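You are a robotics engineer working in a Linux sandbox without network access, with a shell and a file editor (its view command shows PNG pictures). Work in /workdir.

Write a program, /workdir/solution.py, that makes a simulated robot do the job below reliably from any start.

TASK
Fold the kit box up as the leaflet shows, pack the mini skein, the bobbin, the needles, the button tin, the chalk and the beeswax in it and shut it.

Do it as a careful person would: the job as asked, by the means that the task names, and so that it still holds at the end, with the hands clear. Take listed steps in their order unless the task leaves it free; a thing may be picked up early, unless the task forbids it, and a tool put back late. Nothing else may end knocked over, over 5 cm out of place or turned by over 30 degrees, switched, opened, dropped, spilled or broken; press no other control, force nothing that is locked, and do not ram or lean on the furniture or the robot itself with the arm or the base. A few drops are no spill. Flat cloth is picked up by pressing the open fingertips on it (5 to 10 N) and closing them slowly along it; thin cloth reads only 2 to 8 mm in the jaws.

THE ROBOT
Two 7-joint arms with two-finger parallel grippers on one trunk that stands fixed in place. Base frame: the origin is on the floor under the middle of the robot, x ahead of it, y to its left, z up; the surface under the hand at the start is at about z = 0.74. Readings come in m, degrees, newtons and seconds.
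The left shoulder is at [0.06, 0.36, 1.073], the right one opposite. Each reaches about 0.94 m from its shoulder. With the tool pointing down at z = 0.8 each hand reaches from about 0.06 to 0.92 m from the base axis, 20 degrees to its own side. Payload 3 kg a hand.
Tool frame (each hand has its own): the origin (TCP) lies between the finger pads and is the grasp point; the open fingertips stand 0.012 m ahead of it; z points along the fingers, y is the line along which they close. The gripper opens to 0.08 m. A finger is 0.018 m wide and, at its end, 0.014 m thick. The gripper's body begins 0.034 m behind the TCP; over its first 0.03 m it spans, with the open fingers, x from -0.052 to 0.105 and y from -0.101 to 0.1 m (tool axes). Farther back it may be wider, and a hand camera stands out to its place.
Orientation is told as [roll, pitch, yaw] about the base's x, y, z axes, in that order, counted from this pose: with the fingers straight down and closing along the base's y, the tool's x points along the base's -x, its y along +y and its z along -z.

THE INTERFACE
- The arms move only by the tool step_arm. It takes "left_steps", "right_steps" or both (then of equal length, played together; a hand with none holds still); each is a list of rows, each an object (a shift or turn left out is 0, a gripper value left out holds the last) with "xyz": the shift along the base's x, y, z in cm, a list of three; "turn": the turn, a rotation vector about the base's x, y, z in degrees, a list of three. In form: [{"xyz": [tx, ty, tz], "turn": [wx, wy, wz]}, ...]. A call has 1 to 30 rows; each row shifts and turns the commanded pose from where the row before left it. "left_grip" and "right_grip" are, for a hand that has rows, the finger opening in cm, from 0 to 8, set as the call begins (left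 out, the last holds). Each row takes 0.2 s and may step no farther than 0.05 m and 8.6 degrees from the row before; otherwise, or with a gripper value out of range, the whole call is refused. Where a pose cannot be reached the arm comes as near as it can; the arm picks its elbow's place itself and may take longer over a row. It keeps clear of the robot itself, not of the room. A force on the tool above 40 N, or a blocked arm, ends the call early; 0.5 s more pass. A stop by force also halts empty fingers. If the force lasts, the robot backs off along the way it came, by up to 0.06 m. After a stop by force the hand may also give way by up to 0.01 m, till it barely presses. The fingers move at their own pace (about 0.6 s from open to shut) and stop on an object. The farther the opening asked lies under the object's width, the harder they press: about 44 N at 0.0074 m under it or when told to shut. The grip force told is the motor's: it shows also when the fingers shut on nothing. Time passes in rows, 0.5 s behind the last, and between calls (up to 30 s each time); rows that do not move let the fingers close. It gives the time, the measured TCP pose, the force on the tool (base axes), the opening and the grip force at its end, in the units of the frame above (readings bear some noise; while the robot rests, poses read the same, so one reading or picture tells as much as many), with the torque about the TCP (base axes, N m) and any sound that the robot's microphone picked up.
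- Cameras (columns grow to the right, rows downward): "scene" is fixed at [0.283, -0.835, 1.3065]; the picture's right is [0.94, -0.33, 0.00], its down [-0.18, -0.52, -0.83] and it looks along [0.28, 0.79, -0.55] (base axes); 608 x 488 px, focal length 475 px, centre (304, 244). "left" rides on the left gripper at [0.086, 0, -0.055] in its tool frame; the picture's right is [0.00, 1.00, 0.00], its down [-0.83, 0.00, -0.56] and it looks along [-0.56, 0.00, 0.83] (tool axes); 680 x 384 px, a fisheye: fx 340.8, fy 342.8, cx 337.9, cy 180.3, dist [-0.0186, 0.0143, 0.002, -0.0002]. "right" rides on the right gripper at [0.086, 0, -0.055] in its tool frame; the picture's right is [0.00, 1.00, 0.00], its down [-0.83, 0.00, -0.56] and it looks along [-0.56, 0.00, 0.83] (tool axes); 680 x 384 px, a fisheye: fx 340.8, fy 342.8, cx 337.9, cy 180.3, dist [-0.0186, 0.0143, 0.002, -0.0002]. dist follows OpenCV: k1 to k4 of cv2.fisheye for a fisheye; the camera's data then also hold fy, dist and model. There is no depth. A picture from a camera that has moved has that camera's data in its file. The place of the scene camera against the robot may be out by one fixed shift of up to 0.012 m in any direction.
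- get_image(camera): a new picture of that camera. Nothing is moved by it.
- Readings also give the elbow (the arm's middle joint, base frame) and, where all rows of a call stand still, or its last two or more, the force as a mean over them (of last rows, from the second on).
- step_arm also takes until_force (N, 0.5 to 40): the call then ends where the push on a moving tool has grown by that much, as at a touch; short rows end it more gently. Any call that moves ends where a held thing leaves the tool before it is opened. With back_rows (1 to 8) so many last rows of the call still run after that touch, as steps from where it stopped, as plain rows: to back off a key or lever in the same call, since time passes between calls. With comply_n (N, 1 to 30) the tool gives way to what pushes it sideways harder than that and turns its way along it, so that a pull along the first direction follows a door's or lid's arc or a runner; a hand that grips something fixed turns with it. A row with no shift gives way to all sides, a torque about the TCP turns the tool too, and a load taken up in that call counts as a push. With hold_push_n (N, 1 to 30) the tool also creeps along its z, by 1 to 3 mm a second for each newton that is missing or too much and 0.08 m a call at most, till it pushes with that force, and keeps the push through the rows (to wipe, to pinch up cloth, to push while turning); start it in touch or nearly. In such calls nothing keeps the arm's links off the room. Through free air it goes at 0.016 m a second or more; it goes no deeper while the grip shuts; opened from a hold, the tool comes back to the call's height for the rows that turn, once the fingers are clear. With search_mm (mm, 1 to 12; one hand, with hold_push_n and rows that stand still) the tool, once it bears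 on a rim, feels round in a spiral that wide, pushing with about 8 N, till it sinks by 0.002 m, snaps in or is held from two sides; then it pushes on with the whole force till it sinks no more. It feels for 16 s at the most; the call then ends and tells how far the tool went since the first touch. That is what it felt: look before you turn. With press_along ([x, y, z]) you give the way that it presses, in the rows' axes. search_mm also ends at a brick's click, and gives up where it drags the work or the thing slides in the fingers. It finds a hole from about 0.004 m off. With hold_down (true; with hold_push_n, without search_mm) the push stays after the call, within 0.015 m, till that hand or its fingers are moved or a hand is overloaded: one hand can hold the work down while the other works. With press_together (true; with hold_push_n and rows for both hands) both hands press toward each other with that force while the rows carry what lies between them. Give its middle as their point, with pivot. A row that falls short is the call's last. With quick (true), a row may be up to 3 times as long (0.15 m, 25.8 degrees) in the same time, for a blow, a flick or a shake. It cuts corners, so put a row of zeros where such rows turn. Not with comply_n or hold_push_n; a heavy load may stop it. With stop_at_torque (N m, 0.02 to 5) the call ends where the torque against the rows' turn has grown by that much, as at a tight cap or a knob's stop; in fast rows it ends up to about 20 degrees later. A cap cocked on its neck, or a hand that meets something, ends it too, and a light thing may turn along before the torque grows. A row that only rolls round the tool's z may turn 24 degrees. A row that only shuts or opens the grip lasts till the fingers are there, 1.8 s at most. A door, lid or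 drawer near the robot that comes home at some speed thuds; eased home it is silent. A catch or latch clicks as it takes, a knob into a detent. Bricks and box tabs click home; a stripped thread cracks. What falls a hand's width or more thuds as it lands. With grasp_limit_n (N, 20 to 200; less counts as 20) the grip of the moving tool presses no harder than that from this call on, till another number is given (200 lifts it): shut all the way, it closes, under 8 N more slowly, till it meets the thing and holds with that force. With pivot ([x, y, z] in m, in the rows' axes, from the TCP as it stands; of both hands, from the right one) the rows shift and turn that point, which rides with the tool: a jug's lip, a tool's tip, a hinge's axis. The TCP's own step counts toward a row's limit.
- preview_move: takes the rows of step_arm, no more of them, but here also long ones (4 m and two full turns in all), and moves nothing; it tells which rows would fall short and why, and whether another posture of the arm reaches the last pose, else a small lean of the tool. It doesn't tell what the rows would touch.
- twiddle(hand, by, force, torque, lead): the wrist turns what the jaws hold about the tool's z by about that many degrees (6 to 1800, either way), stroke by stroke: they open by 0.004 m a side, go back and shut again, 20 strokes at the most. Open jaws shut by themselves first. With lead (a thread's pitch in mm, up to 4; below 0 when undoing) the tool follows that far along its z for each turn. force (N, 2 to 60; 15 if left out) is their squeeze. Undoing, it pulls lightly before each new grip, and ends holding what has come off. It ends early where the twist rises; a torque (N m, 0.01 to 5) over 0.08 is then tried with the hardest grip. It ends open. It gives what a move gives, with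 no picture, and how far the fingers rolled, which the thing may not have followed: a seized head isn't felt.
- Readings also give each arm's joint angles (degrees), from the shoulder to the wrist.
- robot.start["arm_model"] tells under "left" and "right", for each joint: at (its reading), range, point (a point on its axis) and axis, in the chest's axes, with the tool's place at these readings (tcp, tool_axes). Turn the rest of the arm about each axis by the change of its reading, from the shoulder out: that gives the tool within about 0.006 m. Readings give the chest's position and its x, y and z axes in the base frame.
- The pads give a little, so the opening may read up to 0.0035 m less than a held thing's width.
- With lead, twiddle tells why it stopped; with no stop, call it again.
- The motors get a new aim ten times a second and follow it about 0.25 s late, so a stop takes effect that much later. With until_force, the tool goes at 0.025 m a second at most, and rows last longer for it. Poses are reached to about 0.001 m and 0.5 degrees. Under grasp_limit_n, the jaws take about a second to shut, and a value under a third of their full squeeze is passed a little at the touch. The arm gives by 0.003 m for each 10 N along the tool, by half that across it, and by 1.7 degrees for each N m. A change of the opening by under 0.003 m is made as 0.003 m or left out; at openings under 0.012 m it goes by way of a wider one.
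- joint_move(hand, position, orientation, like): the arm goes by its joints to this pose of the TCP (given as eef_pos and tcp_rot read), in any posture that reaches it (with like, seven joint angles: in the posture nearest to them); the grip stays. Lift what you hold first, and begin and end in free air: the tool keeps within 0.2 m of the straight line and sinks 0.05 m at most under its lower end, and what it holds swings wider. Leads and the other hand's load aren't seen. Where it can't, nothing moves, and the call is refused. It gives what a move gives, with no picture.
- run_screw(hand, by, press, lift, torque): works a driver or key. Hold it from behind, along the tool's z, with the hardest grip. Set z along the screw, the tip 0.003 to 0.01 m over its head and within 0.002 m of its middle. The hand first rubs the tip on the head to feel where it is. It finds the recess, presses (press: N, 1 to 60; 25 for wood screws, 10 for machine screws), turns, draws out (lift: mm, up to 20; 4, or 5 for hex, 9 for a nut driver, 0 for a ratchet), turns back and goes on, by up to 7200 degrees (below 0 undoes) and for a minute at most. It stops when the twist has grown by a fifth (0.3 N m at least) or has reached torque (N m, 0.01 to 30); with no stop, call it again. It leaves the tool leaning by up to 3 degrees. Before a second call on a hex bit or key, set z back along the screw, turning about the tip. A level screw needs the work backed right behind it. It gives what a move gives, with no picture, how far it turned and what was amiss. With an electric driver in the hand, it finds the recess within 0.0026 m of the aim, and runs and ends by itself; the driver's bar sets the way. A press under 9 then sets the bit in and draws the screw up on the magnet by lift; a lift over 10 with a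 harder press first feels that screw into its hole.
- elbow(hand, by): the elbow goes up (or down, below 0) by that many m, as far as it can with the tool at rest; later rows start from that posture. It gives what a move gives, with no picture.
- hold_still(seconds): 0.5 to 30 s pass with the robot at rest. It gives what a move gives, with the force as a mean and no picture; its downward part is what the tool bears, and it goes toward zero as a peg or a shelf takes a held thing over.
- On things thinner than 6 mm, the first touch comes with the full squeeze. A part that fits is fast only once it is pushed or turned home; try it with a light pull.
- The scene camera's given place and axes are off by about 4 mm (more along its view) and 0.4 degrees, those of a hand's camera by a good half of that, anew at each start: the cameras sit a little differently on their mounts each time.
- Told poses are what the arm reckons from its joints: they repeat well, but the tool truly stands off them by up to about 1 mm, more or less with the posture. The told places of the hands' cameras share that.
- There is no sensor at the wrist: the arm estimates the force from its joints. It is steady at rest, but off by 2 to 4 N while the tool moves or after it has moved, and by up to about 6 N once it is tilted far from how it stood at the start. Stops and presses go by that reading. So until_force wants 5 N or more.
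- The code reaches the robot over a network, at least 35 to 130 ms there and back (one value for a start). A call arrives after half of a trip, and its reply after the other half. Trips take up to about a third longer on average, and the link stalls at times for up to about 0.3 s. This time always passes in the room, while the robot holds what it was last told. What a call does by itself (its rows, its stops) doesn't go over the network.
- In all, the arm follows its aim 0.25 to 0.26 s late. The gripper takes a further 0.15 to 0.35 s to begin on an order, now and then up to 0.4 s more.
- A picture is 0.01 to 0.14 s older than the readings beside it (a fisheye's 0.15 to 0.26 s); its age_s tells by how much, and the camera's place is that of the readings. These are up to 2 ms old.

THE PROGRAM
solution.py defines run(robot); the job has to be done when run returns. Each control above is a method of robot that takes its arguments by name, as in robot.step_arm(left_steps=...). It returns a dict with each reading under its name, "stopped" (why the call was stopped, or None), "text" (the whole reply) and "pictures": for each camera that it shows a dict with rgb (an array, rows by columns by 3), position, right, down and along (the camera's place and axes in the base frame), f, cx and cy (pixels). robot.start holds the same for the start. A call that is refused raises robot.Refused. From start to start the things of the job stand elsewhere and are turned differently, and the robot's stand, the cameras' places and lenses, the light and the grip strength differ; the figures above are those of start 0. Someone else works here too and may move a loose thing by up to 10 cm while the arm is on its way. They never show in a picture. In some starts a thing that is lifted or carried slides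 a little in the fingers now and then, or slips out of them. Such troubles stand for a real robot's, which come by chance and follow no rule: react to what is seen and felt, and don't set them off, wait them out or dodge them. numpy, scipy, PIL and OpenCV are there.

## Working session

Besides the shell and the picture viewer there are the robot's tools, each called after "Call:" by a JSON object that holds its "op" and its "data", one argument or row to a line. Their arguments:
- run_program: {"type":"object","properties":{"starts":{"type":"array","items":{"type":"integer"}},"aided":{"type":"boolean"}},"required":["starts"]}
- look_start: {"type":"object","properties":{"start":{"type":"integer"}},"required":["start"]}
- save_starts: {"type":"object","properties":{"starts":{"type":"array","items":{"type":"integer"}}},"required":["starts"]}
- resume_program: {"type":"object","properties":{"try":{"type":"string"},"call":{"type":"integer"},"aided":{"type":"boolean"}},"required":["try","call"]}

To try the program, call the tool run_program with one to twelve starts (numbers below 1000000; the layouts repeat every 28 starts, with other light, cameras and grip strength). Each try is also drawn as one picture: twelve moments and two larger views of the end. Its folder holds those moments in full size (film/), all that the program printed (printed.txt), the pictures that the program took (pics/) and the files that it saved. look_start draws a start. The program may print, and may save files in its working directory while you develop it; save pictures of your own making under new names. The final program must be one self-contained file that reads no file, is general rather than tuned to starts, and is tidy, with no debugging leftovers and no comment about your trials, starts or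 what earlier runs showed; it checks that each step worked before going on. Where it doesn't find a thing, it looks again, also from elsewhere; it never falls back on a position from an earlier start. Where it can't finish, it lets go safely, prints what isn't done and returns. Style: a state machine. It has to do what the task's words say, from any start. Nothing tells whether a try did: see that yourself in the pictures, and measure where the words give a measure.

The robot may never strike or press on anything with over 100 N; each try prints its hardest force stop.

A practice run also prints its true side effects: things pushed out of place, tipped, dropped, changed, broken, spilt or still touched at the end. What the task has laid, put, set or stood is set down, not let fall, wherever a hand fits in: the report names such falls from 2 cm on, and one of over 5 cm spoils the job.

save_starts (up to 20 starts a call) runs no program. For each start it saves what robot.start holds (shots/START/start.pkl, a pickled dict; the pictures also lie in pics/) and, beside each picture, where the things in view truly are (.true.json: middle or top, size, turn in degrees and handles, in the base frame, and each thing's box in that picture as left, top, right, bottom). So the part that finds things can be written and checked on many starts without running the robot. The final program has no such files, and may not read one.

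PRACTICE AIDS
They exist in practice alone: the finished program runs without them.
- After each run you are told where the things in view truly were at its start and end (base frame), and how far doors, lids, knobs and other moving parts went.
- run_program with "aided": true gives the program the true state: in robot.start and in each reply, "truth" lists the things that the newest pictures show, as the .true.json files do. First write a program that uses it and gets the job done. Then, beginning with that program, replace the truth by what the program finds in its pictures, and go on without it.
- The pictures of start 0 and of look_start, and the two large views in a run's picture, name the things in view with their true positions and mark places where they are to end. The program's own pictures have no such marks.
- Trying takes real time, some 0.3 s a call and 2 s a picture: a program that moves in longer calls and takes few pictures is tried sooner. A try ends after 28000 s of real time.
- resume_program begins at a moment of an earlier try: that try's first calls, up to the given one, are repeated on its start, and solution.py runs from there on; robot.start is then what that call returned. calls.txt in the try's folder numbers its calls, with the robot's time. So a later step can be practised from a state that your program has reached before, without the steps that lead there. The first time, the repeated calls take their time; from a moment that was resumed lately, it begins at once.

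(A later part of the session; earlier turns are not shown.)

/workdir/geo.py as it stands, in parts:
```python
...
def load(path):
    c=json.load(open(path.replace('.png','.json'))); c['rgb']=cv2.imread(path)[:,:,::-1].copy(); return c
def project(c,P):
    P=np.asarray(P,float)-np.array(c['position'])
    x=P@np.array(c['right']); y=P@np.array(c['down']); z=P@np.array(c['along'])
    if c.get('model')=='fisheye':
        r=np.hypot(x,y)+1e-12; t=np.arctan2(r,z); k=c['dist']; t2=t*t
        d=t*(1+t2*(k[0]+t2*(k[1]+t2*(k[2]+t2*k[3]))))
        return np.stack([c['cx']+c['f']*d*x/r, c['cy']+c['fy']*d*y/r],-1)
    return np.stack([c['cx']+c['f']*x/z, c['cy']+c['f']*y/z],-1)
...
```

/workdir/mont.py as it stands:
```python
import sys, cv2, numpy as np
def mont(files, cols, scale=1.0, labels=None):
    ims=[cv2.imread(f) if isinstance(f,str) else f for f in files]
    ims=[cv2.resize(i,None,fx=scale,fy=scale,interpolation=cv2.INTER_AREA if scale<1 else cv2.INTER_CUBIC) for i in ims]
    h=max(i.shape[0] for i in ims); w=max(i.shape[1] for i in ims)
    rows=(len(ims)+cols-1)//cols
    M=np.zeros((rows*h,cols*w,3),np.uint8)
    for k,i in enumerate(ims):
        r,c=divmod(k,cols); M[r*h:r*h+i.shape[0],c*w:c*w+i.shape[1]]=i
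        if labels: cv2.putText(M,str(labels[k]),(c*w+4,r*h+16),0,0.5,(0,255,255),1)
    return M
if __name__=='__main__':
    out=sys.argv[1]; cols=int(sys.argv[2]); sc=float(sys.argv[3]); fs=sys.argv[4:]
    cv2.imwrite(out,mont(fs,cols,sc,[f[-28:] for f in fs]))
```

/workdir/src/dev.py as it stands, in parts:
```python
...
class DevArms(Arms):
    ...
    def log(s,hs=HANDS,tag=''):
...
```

```bash
cd /workdir; cat src/dev.py; cat e.py; cat geo.py; cat v/lay.py
```

```text
# ---- dev harness ----
np.set_printoptions(precision=4, suppress=True, linewidth=200)
AB={'left side':'LS','right side':'RS','left front ear':'LFE','right front ear':'RFE','left back ear':'LBE','right back ear':'RBE','front wall':'FW','wall top':'WT','inner wall':'IW','back wall':'BW','lid':'LID','left lid wing':'LW','right lid wing':'RW','lid flap':'FL'}
import sys, builtins
_LOG=open('log.txt','a')
LOUD=False
def dprint(*a):
    builtins.print(*a,file=_LOG,flush=True)
    if LOUD: builtins.print(*a)
_MODEL={'left': {'at': [-13.8, -38.74, 2.68, 157.16, 1.88, 61.6, -12.63], 'range': [[-164.0, 164.0], [-99.0, 99.0], [-164.0, 164.0], [6.0, 174.0], [-164.0, 164.0], [-33.0, 179.0], [-209.0, 119.0]], 'point': [[0.06, 0.36, 0.0], [0.06, 0.36, 0.0], [-0.1321, 0.3128, 0.2465], [-0.0687, 0.3244, 0.298], [0.2997, 0.4041, 0.1877], [0.2997, 0.4041, 0.1877], [0.3855, 0.4233, 0.0807]], 'axis': [[0.0, 0.0, -1.0], [-0.2386, 0.9711, 0.0], [0.6078, 0.1493, -0.7799], [-0.2029, 0.9788, 0.0293], [-0.8581, -0.1921, 0.4762], [-0.2183, 0.9759, 0.0004], [0.0006, -0.0003, 1.0]], 'slides': [False, False, False, False, False, False, False], 'tcp': [0.3855, 0.4234, -0.0193], 'tool_axes': [[-1.0, 0.0004, 0.0006], [0.0004, 1.0, 0.0003], [-0.0006, 0.0003, -1.0]]}, 'right': {'at': [35.13, 10.5, 4.61, 106.44, -0.93, 63.12, 40.11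], 'range': [[-164.0, 164.0], [-99.0, 99.0], [-164.0, 164.0], [6.0, 174.0], [-164.0, 164.0], [-33.0, 179.0], [-209.0, 119.0]], 'point': [[0.06, -0.36, 0.0], [0.06, -0.36, 0.0], [0.1071, -0.3269, 0.3107], [0.1694, -0.2749, 0.2957], [0.4608, -0.0314, 0.1956], [0.4608, -0.0314, 0.1956], [0.5281, 0.0253, 0.0885]], 'axis': [[0.0, 0.0, 1.0], [-0.5755, 0.8178, 0.0], [0.149, 0.1048, 0.9833], [-0.6382, 0.7697, 0.0146], [0.6823, 0.5743, -0.4524], [-0.6439, 0.7651, 0.0001], [-0.0004, -0.0001, -1.0]], 'slides': [False, False, False, False, False, False, False], 'tcp': [0.5281, 0.0252, -0.0115], 'tool_axes': [[-1.0, 0.0004, 0.0004], [0.0004, 1.0, -0.0001], [-0.0004, -0.0001, -1.0]]}}
class DevArms(Arms):
    def __init__(s,robot):
        robot.start.setdefault('arm_model',_MODEL); s.T={}; s.n=0; s.A={}; s.quiet=False; s.shown={}; super().__init__(robot); s.upd(robot.start)
    def upd(s,r):
        for t in r.get('truth',[]) or []:
            s.T[t['name']]=t
            k=t['name'][8:]
            if k in AB: s.A[AB[k]]=t['now']
    def call(s,name,**a):
        s.n+=1; r=super().call(name,**a); s.upd(r); return r
    def true_frame(s):
        b=s.T['kit box']; return Frame(b['centre'][0],b['centre'][1],b['yaw']%360-180)
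    def state(s,all=False):
        if 'kit box' not in s.T: return ''
        b=s.T['kit box']; c=s.frame.from_base(b['centre'])*1000
        ch={k:round(v) for k,v in s.A.items() if all or round(v)!=s.shown.get(k,0)}; s.shown.update(ch)
        return f" | {c[0]:.0f},{c[1]:.0f} y{b['yaw']%360-180-s.frame.yaw:.0f}"+(f" t{b['tilt']}" if b['tilt'] else '')+' '+' '.join(f'{k}={v}' for k,v in ch.items())
    def log(s,hs=HANDS,tag=''):
        fr=sys._getframe(2)
        while fr.f_code.co_name in('set_grip','move','wait','creep'): fr=fr.f_back
        m=f"#{s.n} {tag or fr.f_code.co_name[:10]}"
        f=lambda a,d=0:','.join(f'{x:.{d}f}' for x in a)
        for h in hs:
            m+=f" {h[0].upper()} {f(s.pose(h)[0]*1000)} F{f(s.force(h))}"+(f" w{s.opening(h)*1000:.1f}" if 0.0003<s.opening(h)<0.079 else '')
            m+=f" s{s.swivel(h):.0f}"
            if h==LEFT and s.reply['left_elbow'][1]>0.385: m+=f" EL{s.reply['left_elbow'][1]:.2f}"
        if s.reply['stopped']: m+=' STOP '+str(s.reply['stopped'])[:80]
        for l in s.reply['text'].split('\n'):
            if not l.startswith(('t:','left_','right_','chest','stopped in','stops so far')) and 'joints allow' not in l and l.strip(): m+=' ['+l[:200]+']'
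        dprint(f"{s.reply['t']:.0f}s "+m+s.state())
    def move(s,paths,*a,tag='',**k):
        try: super().move(paths,*a,**k)
        finally: s.log(paths,tag)
    def travel(s,h,*a):
        try: super().travel(h,*a)
        finally: s.log([h],'travel')
    def wait(s,t):
        super().wait(t); s.log()
    def pic(s,c):
        s.n+=1; r=s.robot.get_image(camera=c); s.upd(r); dprint('   pic',c,s.state(True)); return r['pictures'][c]
def loc(a,pic=False):
    go_home(a)
    if pic: a.pic('left'); a.pic('right')
    a.frame=a.true_frame()
def retry(a,f,n=3):
    for k in range(n):
        try: return f()
        except Setback as e:
            print('SETBACK',a.n,str(e)[:90]); dprint('SETBACK'); back_off(a); a.frame=a.true_frame()
    raise Setback('gave up')
def run(robot):
    a=DevArms(robot)
    try: main(a)
    except Setback as e: print('END SETBACK',e)
    print('END',a.state(True))
LOUD=False
def main(a):
    a.frame=Frame(0.517,-0.11,0)
    a.aim[LEFT]=a.tcp_for(front_finger(0.117,0.04,25))
    shut_lid(a); a.wait(3); a.pic('left'); a.pic('right'); a.pic('scene'); print(a.A['BW'],a.A['LID'],a.A['FL']); a.wait(30); a.pic('right');  print(a.A['BW'],a.A['LID'],a.A['FL'])
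import numpy as np, cv2, json
def load(path):
    c=json.load(open(path.replace('.png','.json'))); c['rgb']=cv2.imread(path)[:,:,::-1].copy(); return c
def project(c,P):
    P=np.asarray(P,float)-np.array(c['position'])
    x=P@np.array(c['right']); y=P@np.array(c['down']); z=P@np.array(c['along'])
    if c.get('model')=='fisheye':
        r=np.hypot(x,y)+1e-12; t=np.arctan2(r,z); k=c['dist']; t2=t*t
        d=t*(1+t2*(k[0]+t2*(k[1]+t2*(k[2]+t2*k[3]))))
        return np.stack([c['cx']+c['f']*d*x/r, c['cy']+c['fy']*d*y/r],-1)
    return np.stack([c['cx']+c['f']*x/z, c['cy']+c['f']*y/z],-1)
def ortho(c,x0,x1,y0,y1,z,res):
    # rows: x decreasing downward ; cols: y decreasing rightward
    X,Y=np.meshgrid(np.arange(x1,x0,-res),np.arange(y1,y0,-res),indexing='ij')
    uv=project(c,np.stack([X,Y,np.full_like(X,z)],-1)).astype(np.float32)
    return cv2.remap(c['rgb'],uv[...,0],uv[...,1],cv2.INTER_CUBIC)
def ray(c,uv):
    uv=np.asarray(uv,float); x=(uv[...,0]-c['cx'])/c['f']; y=(uv[...,1]-c['cy'])/c.get('fy',c['f'])
    if c.get('model')=='fisheye':
        d=np.hypot(x,y)+1e-12; t=d.copy(); k=c['dist']
        for _ in range(8):
            t2=t*t; t=d/(1+t2*(k[0]+t2*(k[1]+t2*(k[2]+t2*k[3]))))
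        v=np.stack([np.sin(t)*x/d,np.sin(t)*y/d,np.cos(t)],-1)
    else: v=np.stack([x,y,np.ones_like(x)],-1)
    return v@np.array([c['right'],c['down'],c['along']])
def back(c,uv,z):
    d=ray(c,uv); p=np.array(c['position']); return p+d*((z-p[2])/d[...,2])[...,None]
import json,glob,numpy as np
ITEMS=['mini skein','bobbin','needles','button tin','chalk','beeswax']
def truth(s):
    T={}
    for f in glob.glob(f'/workdir/shots/{s}/pics/*.true.json'):
        for t in json.load(open(f))['things']: T[t['name']]=t
    return T
if __name__=='__main__':
  for s in range(28):
    T=truth(s); b=T['kit box']
    print(s,b['centre'][:2],round(b['yaw']%360-180),' '.join(f"{n[:3]}({T[n]['centre'][0]:.2f},{T[n]['centre'][1]:.2f})" for n in sorted((n for n in ITEMS if n in T),key=lambda n:T[n]['centre'][1])), [n for n in T if n not in ITEMS and not n.startswith('kit')])
```

```bash
cd /workdir; cat shots/5/pics/000_left.true.json | head -c 5000; echo; cat shots/5/pics/000_left.json; python3 v/lay.py; ls runs/077_start5/pics runs/078_start5/pics
```

```text
{"time_s": 0.0, "things": [{"name": "kit box", "centre": [0.52, -0.049, 0.741], "size": [0.203, 0.213, 0.003], "yaw": -178.0, "tilt": 0, "foot_top_z": [0.74, 0.743], "box": [-1, 96, 124, 219]}, {"name": "mini skein", "centre": [0.419, 0.186, 0.75], "size": [0.035, 0.065, 0.02], "yaw": 85.0, "tilt": 0, "foot_top_z": [0.74, 0.76], "box": [129, 70, 163, 126]}, {"name": "kit box inside", "top": [0.52, -0.051, 0.743], "size": [0.176, 0.176], "yaw": -178.0}, {"name": "bobbin", "centre": [0.54, 0.451, 0.75], "size": [0.034, 0.034, 0.021], "yaw": 163.0, "tilt": 0, "foot_top_z": [0.74, 0.761], "box": [346, 165, 373, 196]}, {"name": "needles", "centre": [0.577, 0.351, 0.748], "size": [0.024, 0.08, 0.016], "yaw": 84.0, "tilt": 0, "foot_top_z":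 [0.74, 0.756], "box": [275, 173, 294, 229]}, {"name": "button tin", "centre": [0.641, 0.221, 0.749], "size": [0.046, 0.046, 0.018], "yaw": 156.0, "tilt": 0, "foot_top_z": [0.74, 0.758], "box": [191, 219, 221, 250]}, {"name": "chalk", "centre": [0.461, 0.264, 0.748], "size": [0.04, 0.052, 0.017], "yaw": 158.0, "tilt": 0, "foot_top_z": [0.74, 0.757], "box": [183, 101, 233, 149]}, {"name": "beeswax", "centre": [0.628, 0.452, 0.748], "size": [0.04, 0.035, 0.017], "yaw": 153.0, "tilt": 0, "foot_top_z": [0.74, 0.757], "box": [345, 215, 370, 244]}, {"name": "kit box front wall", "centre": [0.516, 0.084, 0.741], "moves": "turns", "axis": [1.0, 0.03, 0.0], "pivot": [0.517, 0.057, 0.741], "now": -0.0, "shut_open": [90.0, 0.0], "box": [73, 91, 149, 218]}, {"name": "kit box wall top", "centre": [0.516, 0.114, 0.741], "moves": "turns", "axis": [1.0, 0.03, 0.0], "pivot": [0.516, 0.11, 0.741], "now": -0.0, "shut_open": [90.0, 0.0], "box": [100, 94, 151, 216]}, {"name": "kit box inner wall", "centre": [0.515, 0.143, 0.741], "handles": [[0.514, 0.161, 0.741]], "moves": "turns", "axis": [1.0, 0.03, 0.0], "pivot": [0.516, 0.117, 0.741], "now": 0.0, "shut_open": [90.0, 0.0], "box": [104, 91, 177, 217]}, {"name": "kit box left front ear", "centre": [0.644, 0.087, 0.741], "handles": [[0.633, 0.109, 0.741]], "moves": "turns", "axis": [1.0, 0.03, 0.0], "pivot": [0.646, 0.057, 0.741], "now": -0.0, "shut_open": [90.0, 0.0], "box": [120, 217, 156, 241]}, {"name": "kit box left side", "centre": [0.648, -0.046, 0.741], "moves": "turns", "axis": [0.03, -1.0, 0.0], "pivot": [0.621, -0.047, 0.741], "now": 0.0, "shut_open": [90.0, 0.0], "box": [46, 212, 131, 242]}, {"name": "kit box right front ear", "centre": [0.389, 0.08, 0.741], "handles": [[0.392, 0.103, 0.741]], "moves": "turns", "axis": [1.0, 0.03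, 0.0], "pivot": [0.389, 0.051, 0.741], "now": -0.0, "shut_open": [90.0, 0.0], "box": [61, 60, 109, 104]}, {"name": "kit box right side", "centre": [0.392, -0.053, 0.741], "moves": "turns", "axis": [-0.03, 1.0, 0.0], "pivot": [0.419, -0.052, 0.741], "now": 0.0, "shut_open": [90.0, 0.0], "box": [-12, 66, 80, 122]}, {"name": "kit box back wall", "centre": [0.524, -0.182, 0.741], "moves": "turns", "axis": [-1.0, -0.03, 0.0], "pivot": [0.523, -0.156, 0.741], "now": -0.0, "shut_open": [90.0, 0.0], "box": [-15, 112, 46, 214]}]}
{"position": [0.3, 0.4229, 1.1087], "right": [0.0016, 1.0, 0.0004], "down": [0.8271, -0.0015, 0.5621], "along": [0.5621, -0.0006, -0.8271], "f": 340.8, "cx": 337.9, "cy": 180.3, "fy": 342.8, "dist": [-0.0186, 0.0143, 0.002, -0.0002], "model": "fisheye", "age_s": 0.199}0 [0.595, -0.046] -26 bee(0.74,0.21) bob(0.76,0.31) min(0.51,0.35) cha(0.65,0.38) but(0.52,0.45) nee(0.66,0.51) []
1 [0.615, -0.036] 11 bee(0.72,0.19) cha(0.81,0.22) nee(0.69,0.26) min(0.59,0.27) bob(0.72,0.33) but(0.48,0.42) []
2 [0.547, 0.022] -27 bee(0.37,0.24) nee(0.63,0.31) but(0.43,0.32) min(0.72,0.39) bob(0.64,0.40) cha(0.51,0.44) []
3 [0.449, -0.016] 10 bob(0.57,0.23) bee(0.42,0.25) min(0.42,0.37) cha(0.52,0.37) but(0.61,0.45) nee(0.49,0.48) []
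4 [0.468, -0.138] -4 cha(0.42,0.22) bee(0.57,0.26) but(0.44,0.30) bob(0.35,0.31) nee(0.69,0.34) min(0.40,0.40) []
5 [0.52, -0.049] 2 min(0.42,0.19) but(0.64,0.22) cha(0.46,0.26) nee(0.58,0.35) bob(0.54,0.45) bee(0.63,0.45) []
6 [0.549, -0.043] -11 bob(0.36,0.14) bee(0.70,0.21) min(0.63,0.23) but(0.45,0.27) cha(0.63,0.32) nee(0.54,0.37) []
7 [0.564, -0.014] -15 nee(0.43,0.25) bob(0.54,0.32) bee(0.73,0.35) but(0.50,0.40) cha(0.41,0.43) min(0.63,0.51) []
8 [0.411, -0.091] 1 but(0.34,0.18) bob(0.51,0.26) nee(0.62,0.30) bee(0.33,0.31) cha(0.44,0.33) min(0.57,0.41) []
9 [0.522, 0.031] -8 cha(0.41,0.30) bee(0.60,0.32) but(0.71,0.32) min(0.52,0.40) bob(0.64,0.49) nee(0.53,0.50) []
10 [0.525, -0.114] -14 bee(0.46,0.14) cha(0.75,0.19) but(0.50,0.26) nee(0.60,0.28) bob(0.71,0.31) min(0.47,0.39) []
11 [0.656, -0.079] -17 but(0.51,0.16) bee(0.66,0.18) min(0.56,0.27) nee(0.65,0.27) cha(0.61,0.36) bob(0.70,0.39) []
12 [0.486, -0.038] -2 nee(0.47,0.25) min(0.30,0.25) bob(0.59,0.27) but(0.40,0.32) bee(0.63,0.35) cha(0.47,0.41) []
13 [0.503, -0.155] -7 but(0.35,0.14) nee(0.48,0.18) bob(0.64,0.28) cha(0.36,0.32) bee(0.59,0.40) min(0.45,0.41) []
14 [0.415, -0.053] 31 bee(0.65,0.18) bob(0.27,0.19) min(0.43,0.23) cha(0.33,0.28) but(0.42,0.34) nee(0.51,0.36) []
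15 [0.457, -0.117] -13 min(0.35,0.19) bee(0.51,0.20) bob(0.49,0.28) cha(0.51,0.35) but(0.31,0.42) nee(0.59,0.43) []
16 [0.701, -0.059] 4 but(0.51,0.16) bee(0.52,0.25) min(0.61,0.34) bob(0.69,0.42) nee(0.54,0.43) cha(0.66,0.51) []
17 [0.39, -0.028] 0 cha(0.54,0.21) bee(0.30,0.28) but(0.51,0.30) min(0.38,0.31) bob(0.34,0.39) nee(0.42,0.42) []
18 [0.464, -0.003] -8 bob(0.30,0.24) bee(0.64,0.26) min(0.53,0.27) nee(0.43,0.33) but(0.34,0.39) cha(0.57,0.40) []
19 [0.595, -0.059] 20 but(0.56,0.22) bob(0.63,0.27) cha(0.71,0.27) nee(0.59,0.36) min(0.78,0.40) bee(0.64,0.46) []
20 [0.415, -0.021] 8 cha(0.45,0.28) min(0.33,0.29) but(0.57,0.34) bee(0.64,0.35) bob(0.39,0.38) nee(0.48,0.44) []
21 [0.527, -0.071] -31 min(0.65,0.20) bob(0.55,0.22) bee(0.47,0.23) but(0.38,0.26) cha(0.45,0.30) nee(0.62,0.39) []
22 [0.589, -0.073] -30 cha(0.49,0.18) min(0.68,0.22) bob(0.53,0.28) nee(0.72,0.31) but(0.44,0.31) bee(0.64,0.38) []
23 [0.535, -0.03] -13 cha(0.69,0.20) but(0.43,0.23) bee(0.61,0.26) bob(0.55,0.27) nee(0.80,0.28) min(0.72,0.30) []
24 [0.449, 0.038] 3 bob(0.28,0.26) cha(0.64,0.31) min(0.50,0.33) but(0.36,0.36) nee(0.49,0.41) bee(0.47,0.51) []
25 [0.549, -0.07] -15 bob(0.68,0.19) bee(0.48,0.20) nee(0.42,0.20) min(0.56,0.23) but(0.49,0.37) cha(0.57,0.38) []
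26 [0.454, -0.079] 12 min(0.54,0.21) nee(0.34,0.24) cha(0.53,0.31) but(0.33,0.33) bee(0.67,0.34) bob(0.44,0.36) []
27 [0.506, -0.125] -13 bee(0.40,0.17) min(0.55,0.17) cha(0.38,0.27) nee(0.54,0.36) bob(0.39,0.39) but(0.35,0.45) []
runs/077_start5/pics:
195_left.json
195_left.png
196_right.json
196_right.png
199_left.json
199_left.png
208_left.json
208_left.png

runs/078_start5/pics:
203_left.json
203_left.png
213_left.json
213_left.png
223_left.json
223_left.png
232_left.json
232_left.png
241_left.json
241_left.png
250_left.json
250_left.png
260_left.json
260_left.png
261_right.json
261_right.png
271_right.json
271_right.png
```

```bash
cd /workdir; python3 mont.py /tmp/m.png 2 1 runs/077_start5/pics/*left.png runs/077_start5/pics/*right.png runs/078_start5/pics/260_left.png runs/078_start5/pics/261_right.png; python3 -c "
from PIL import Image; print(Image.open('/tmp/m.png').size)"
```

```text
(1360, 1152)
```

View /tmp/m.png

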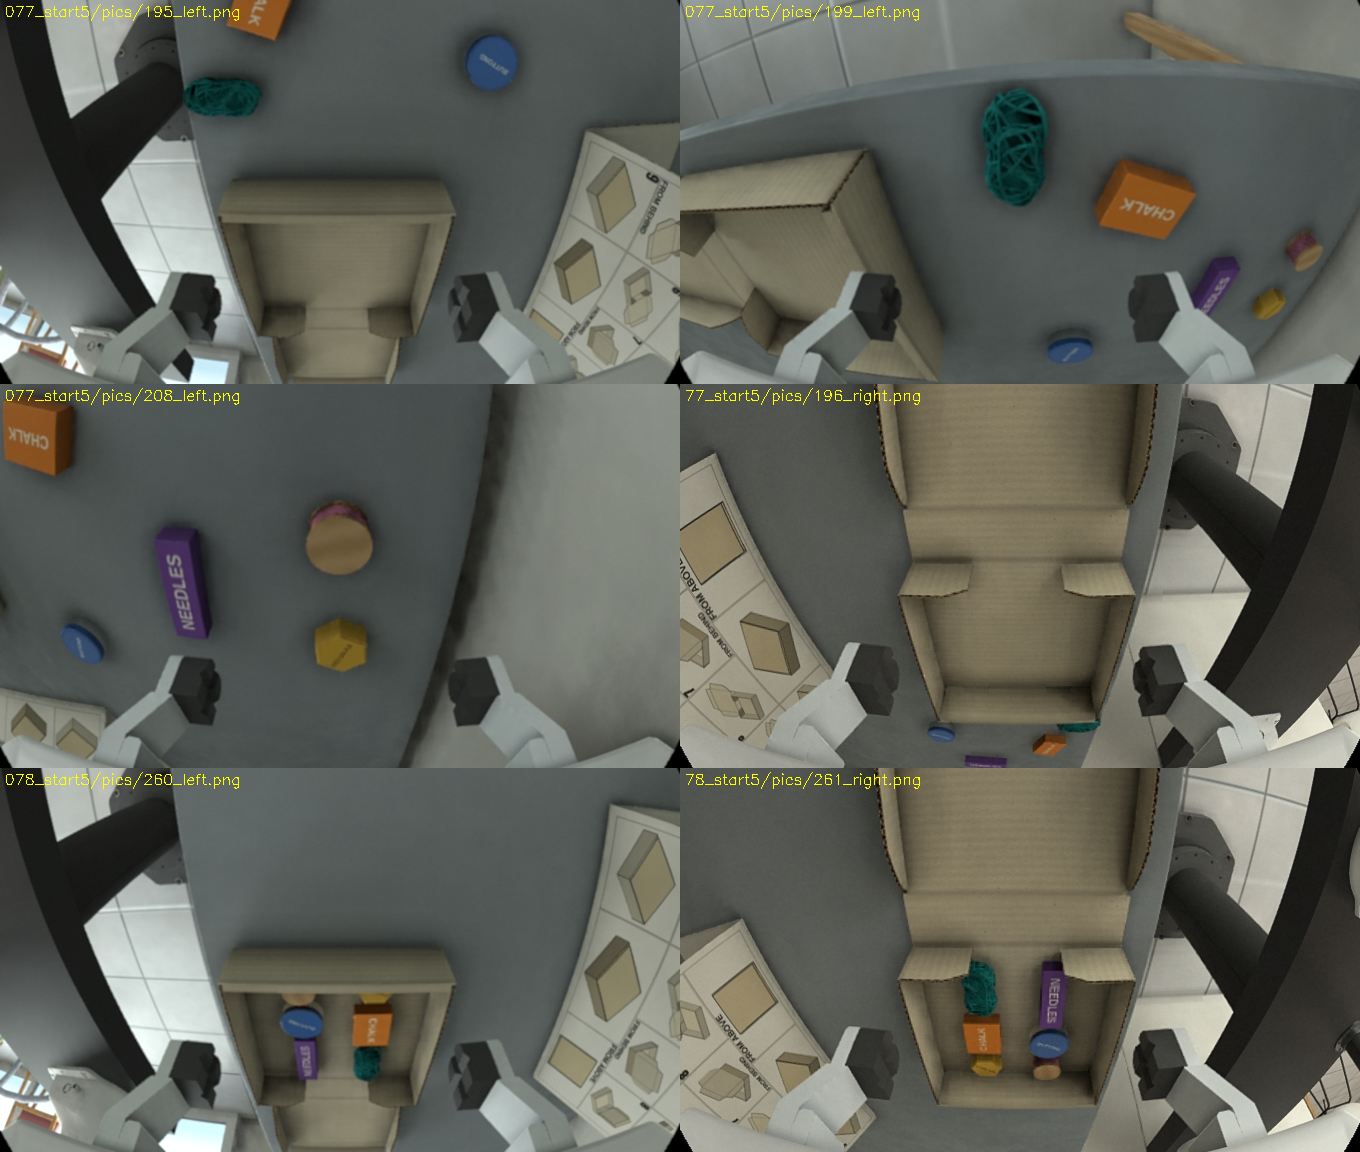

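View /workdir/shots/5/pics/000_scene.png

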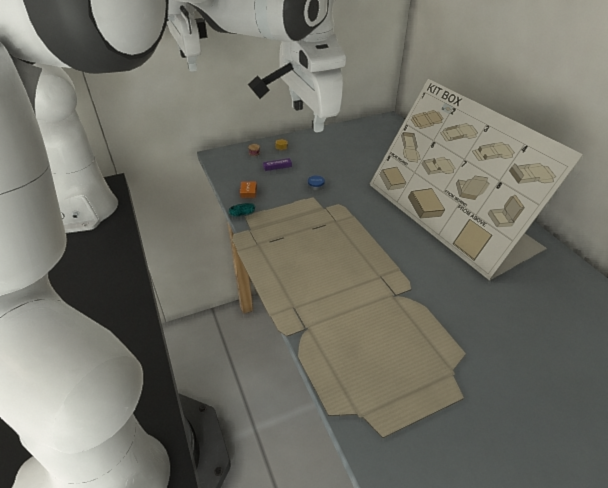

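```bash
cd /workdir; cat > v/ch.py <<'E'
import sys; sys.path.insert(0,'/workdir')
import numpy as np, cv2, geo
fs=['runs/077_start5/pics/195_left.png','runs/077_start5/pics/196_right.png','runs/003_start17/pics/009_right.png','shots/16/pics/000_right.png','shots/21/pics/000_right.png','shots/9/pics/000_left.png','runs/081_start5/pics/291_left.png','shots/3/pics/000_right.png']
out=[]
for f in fs:
    c=geo.load(f); l=np.log(cv2.GaussianBlur(c['rgb'].astype(np.float32),(0,0),1)+4)
    F=np.dstack([l[...,0]-l[...,2],l[...,1]-(l[...,0]+l[...,2])/2,l.mean(2)])
    X,Y=np.meshgrid(np.arange(0.48,0.64,0.004),np.arange(-0.6,0.5,0.004))
    uv=geo.project(c,np.stack([X,Y,X*0+0.74],-1)).reshape(-1,2).round().astype(int)
    ok=(uv[:,0]>=0)&(uv[:,0]<680)&(uv[:,1]>=0)&(uv[:,1]<255)
    S=F[uv[ok,1],uv[ok,0]]
    a=np.percentile(S[:,0],15); t=np.median(S[abs(S[:,0]-a)<0.08],0); print(f,t,len(S))
    A=F[...,0]-t[0]
    out.append(cv2.applyColorMap(np.clip((A+0.1)/0.6*255,0,255).astype(np.uint8),cv2.COLORMAP_TURBO))
cv2.imwrite('/tmp/m.png',np.vstack([np.hstack(out[i:i+2]) for i in range(0,8,2)]))
E
python3 v/ch.py
```

```text
runs/077_start5/pics/195_left.png [-0.04838657  0.05301619  4.4175444 ] 2778
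runs/077_start5/pics/196_right.png [0.30264616 0.07532787 4.7246475 ] 2775
runs/003_start17/pics/009_right.png [-1.9002652e-01  2.8986931e-03  4.6027336e+00] 6322
shots/16/pics/000_right.png [-0.13015461  0.05045319  4.4911866 ] 5829
shots/21/pics/000_right.png [-0.10253     0.02551985  4.3776054 ] 2661
shots/9/pics/000_left.png [-0.08996916  0.03074312  4.370647  ] 6524
runs/081_start5/pics/291_left.png [-0.05404139  0.05377626  4.477815  ] 2760
shots/3/pics/000_right.png [-0.09005833  0.01724672  4.6087556 ] 4968
```

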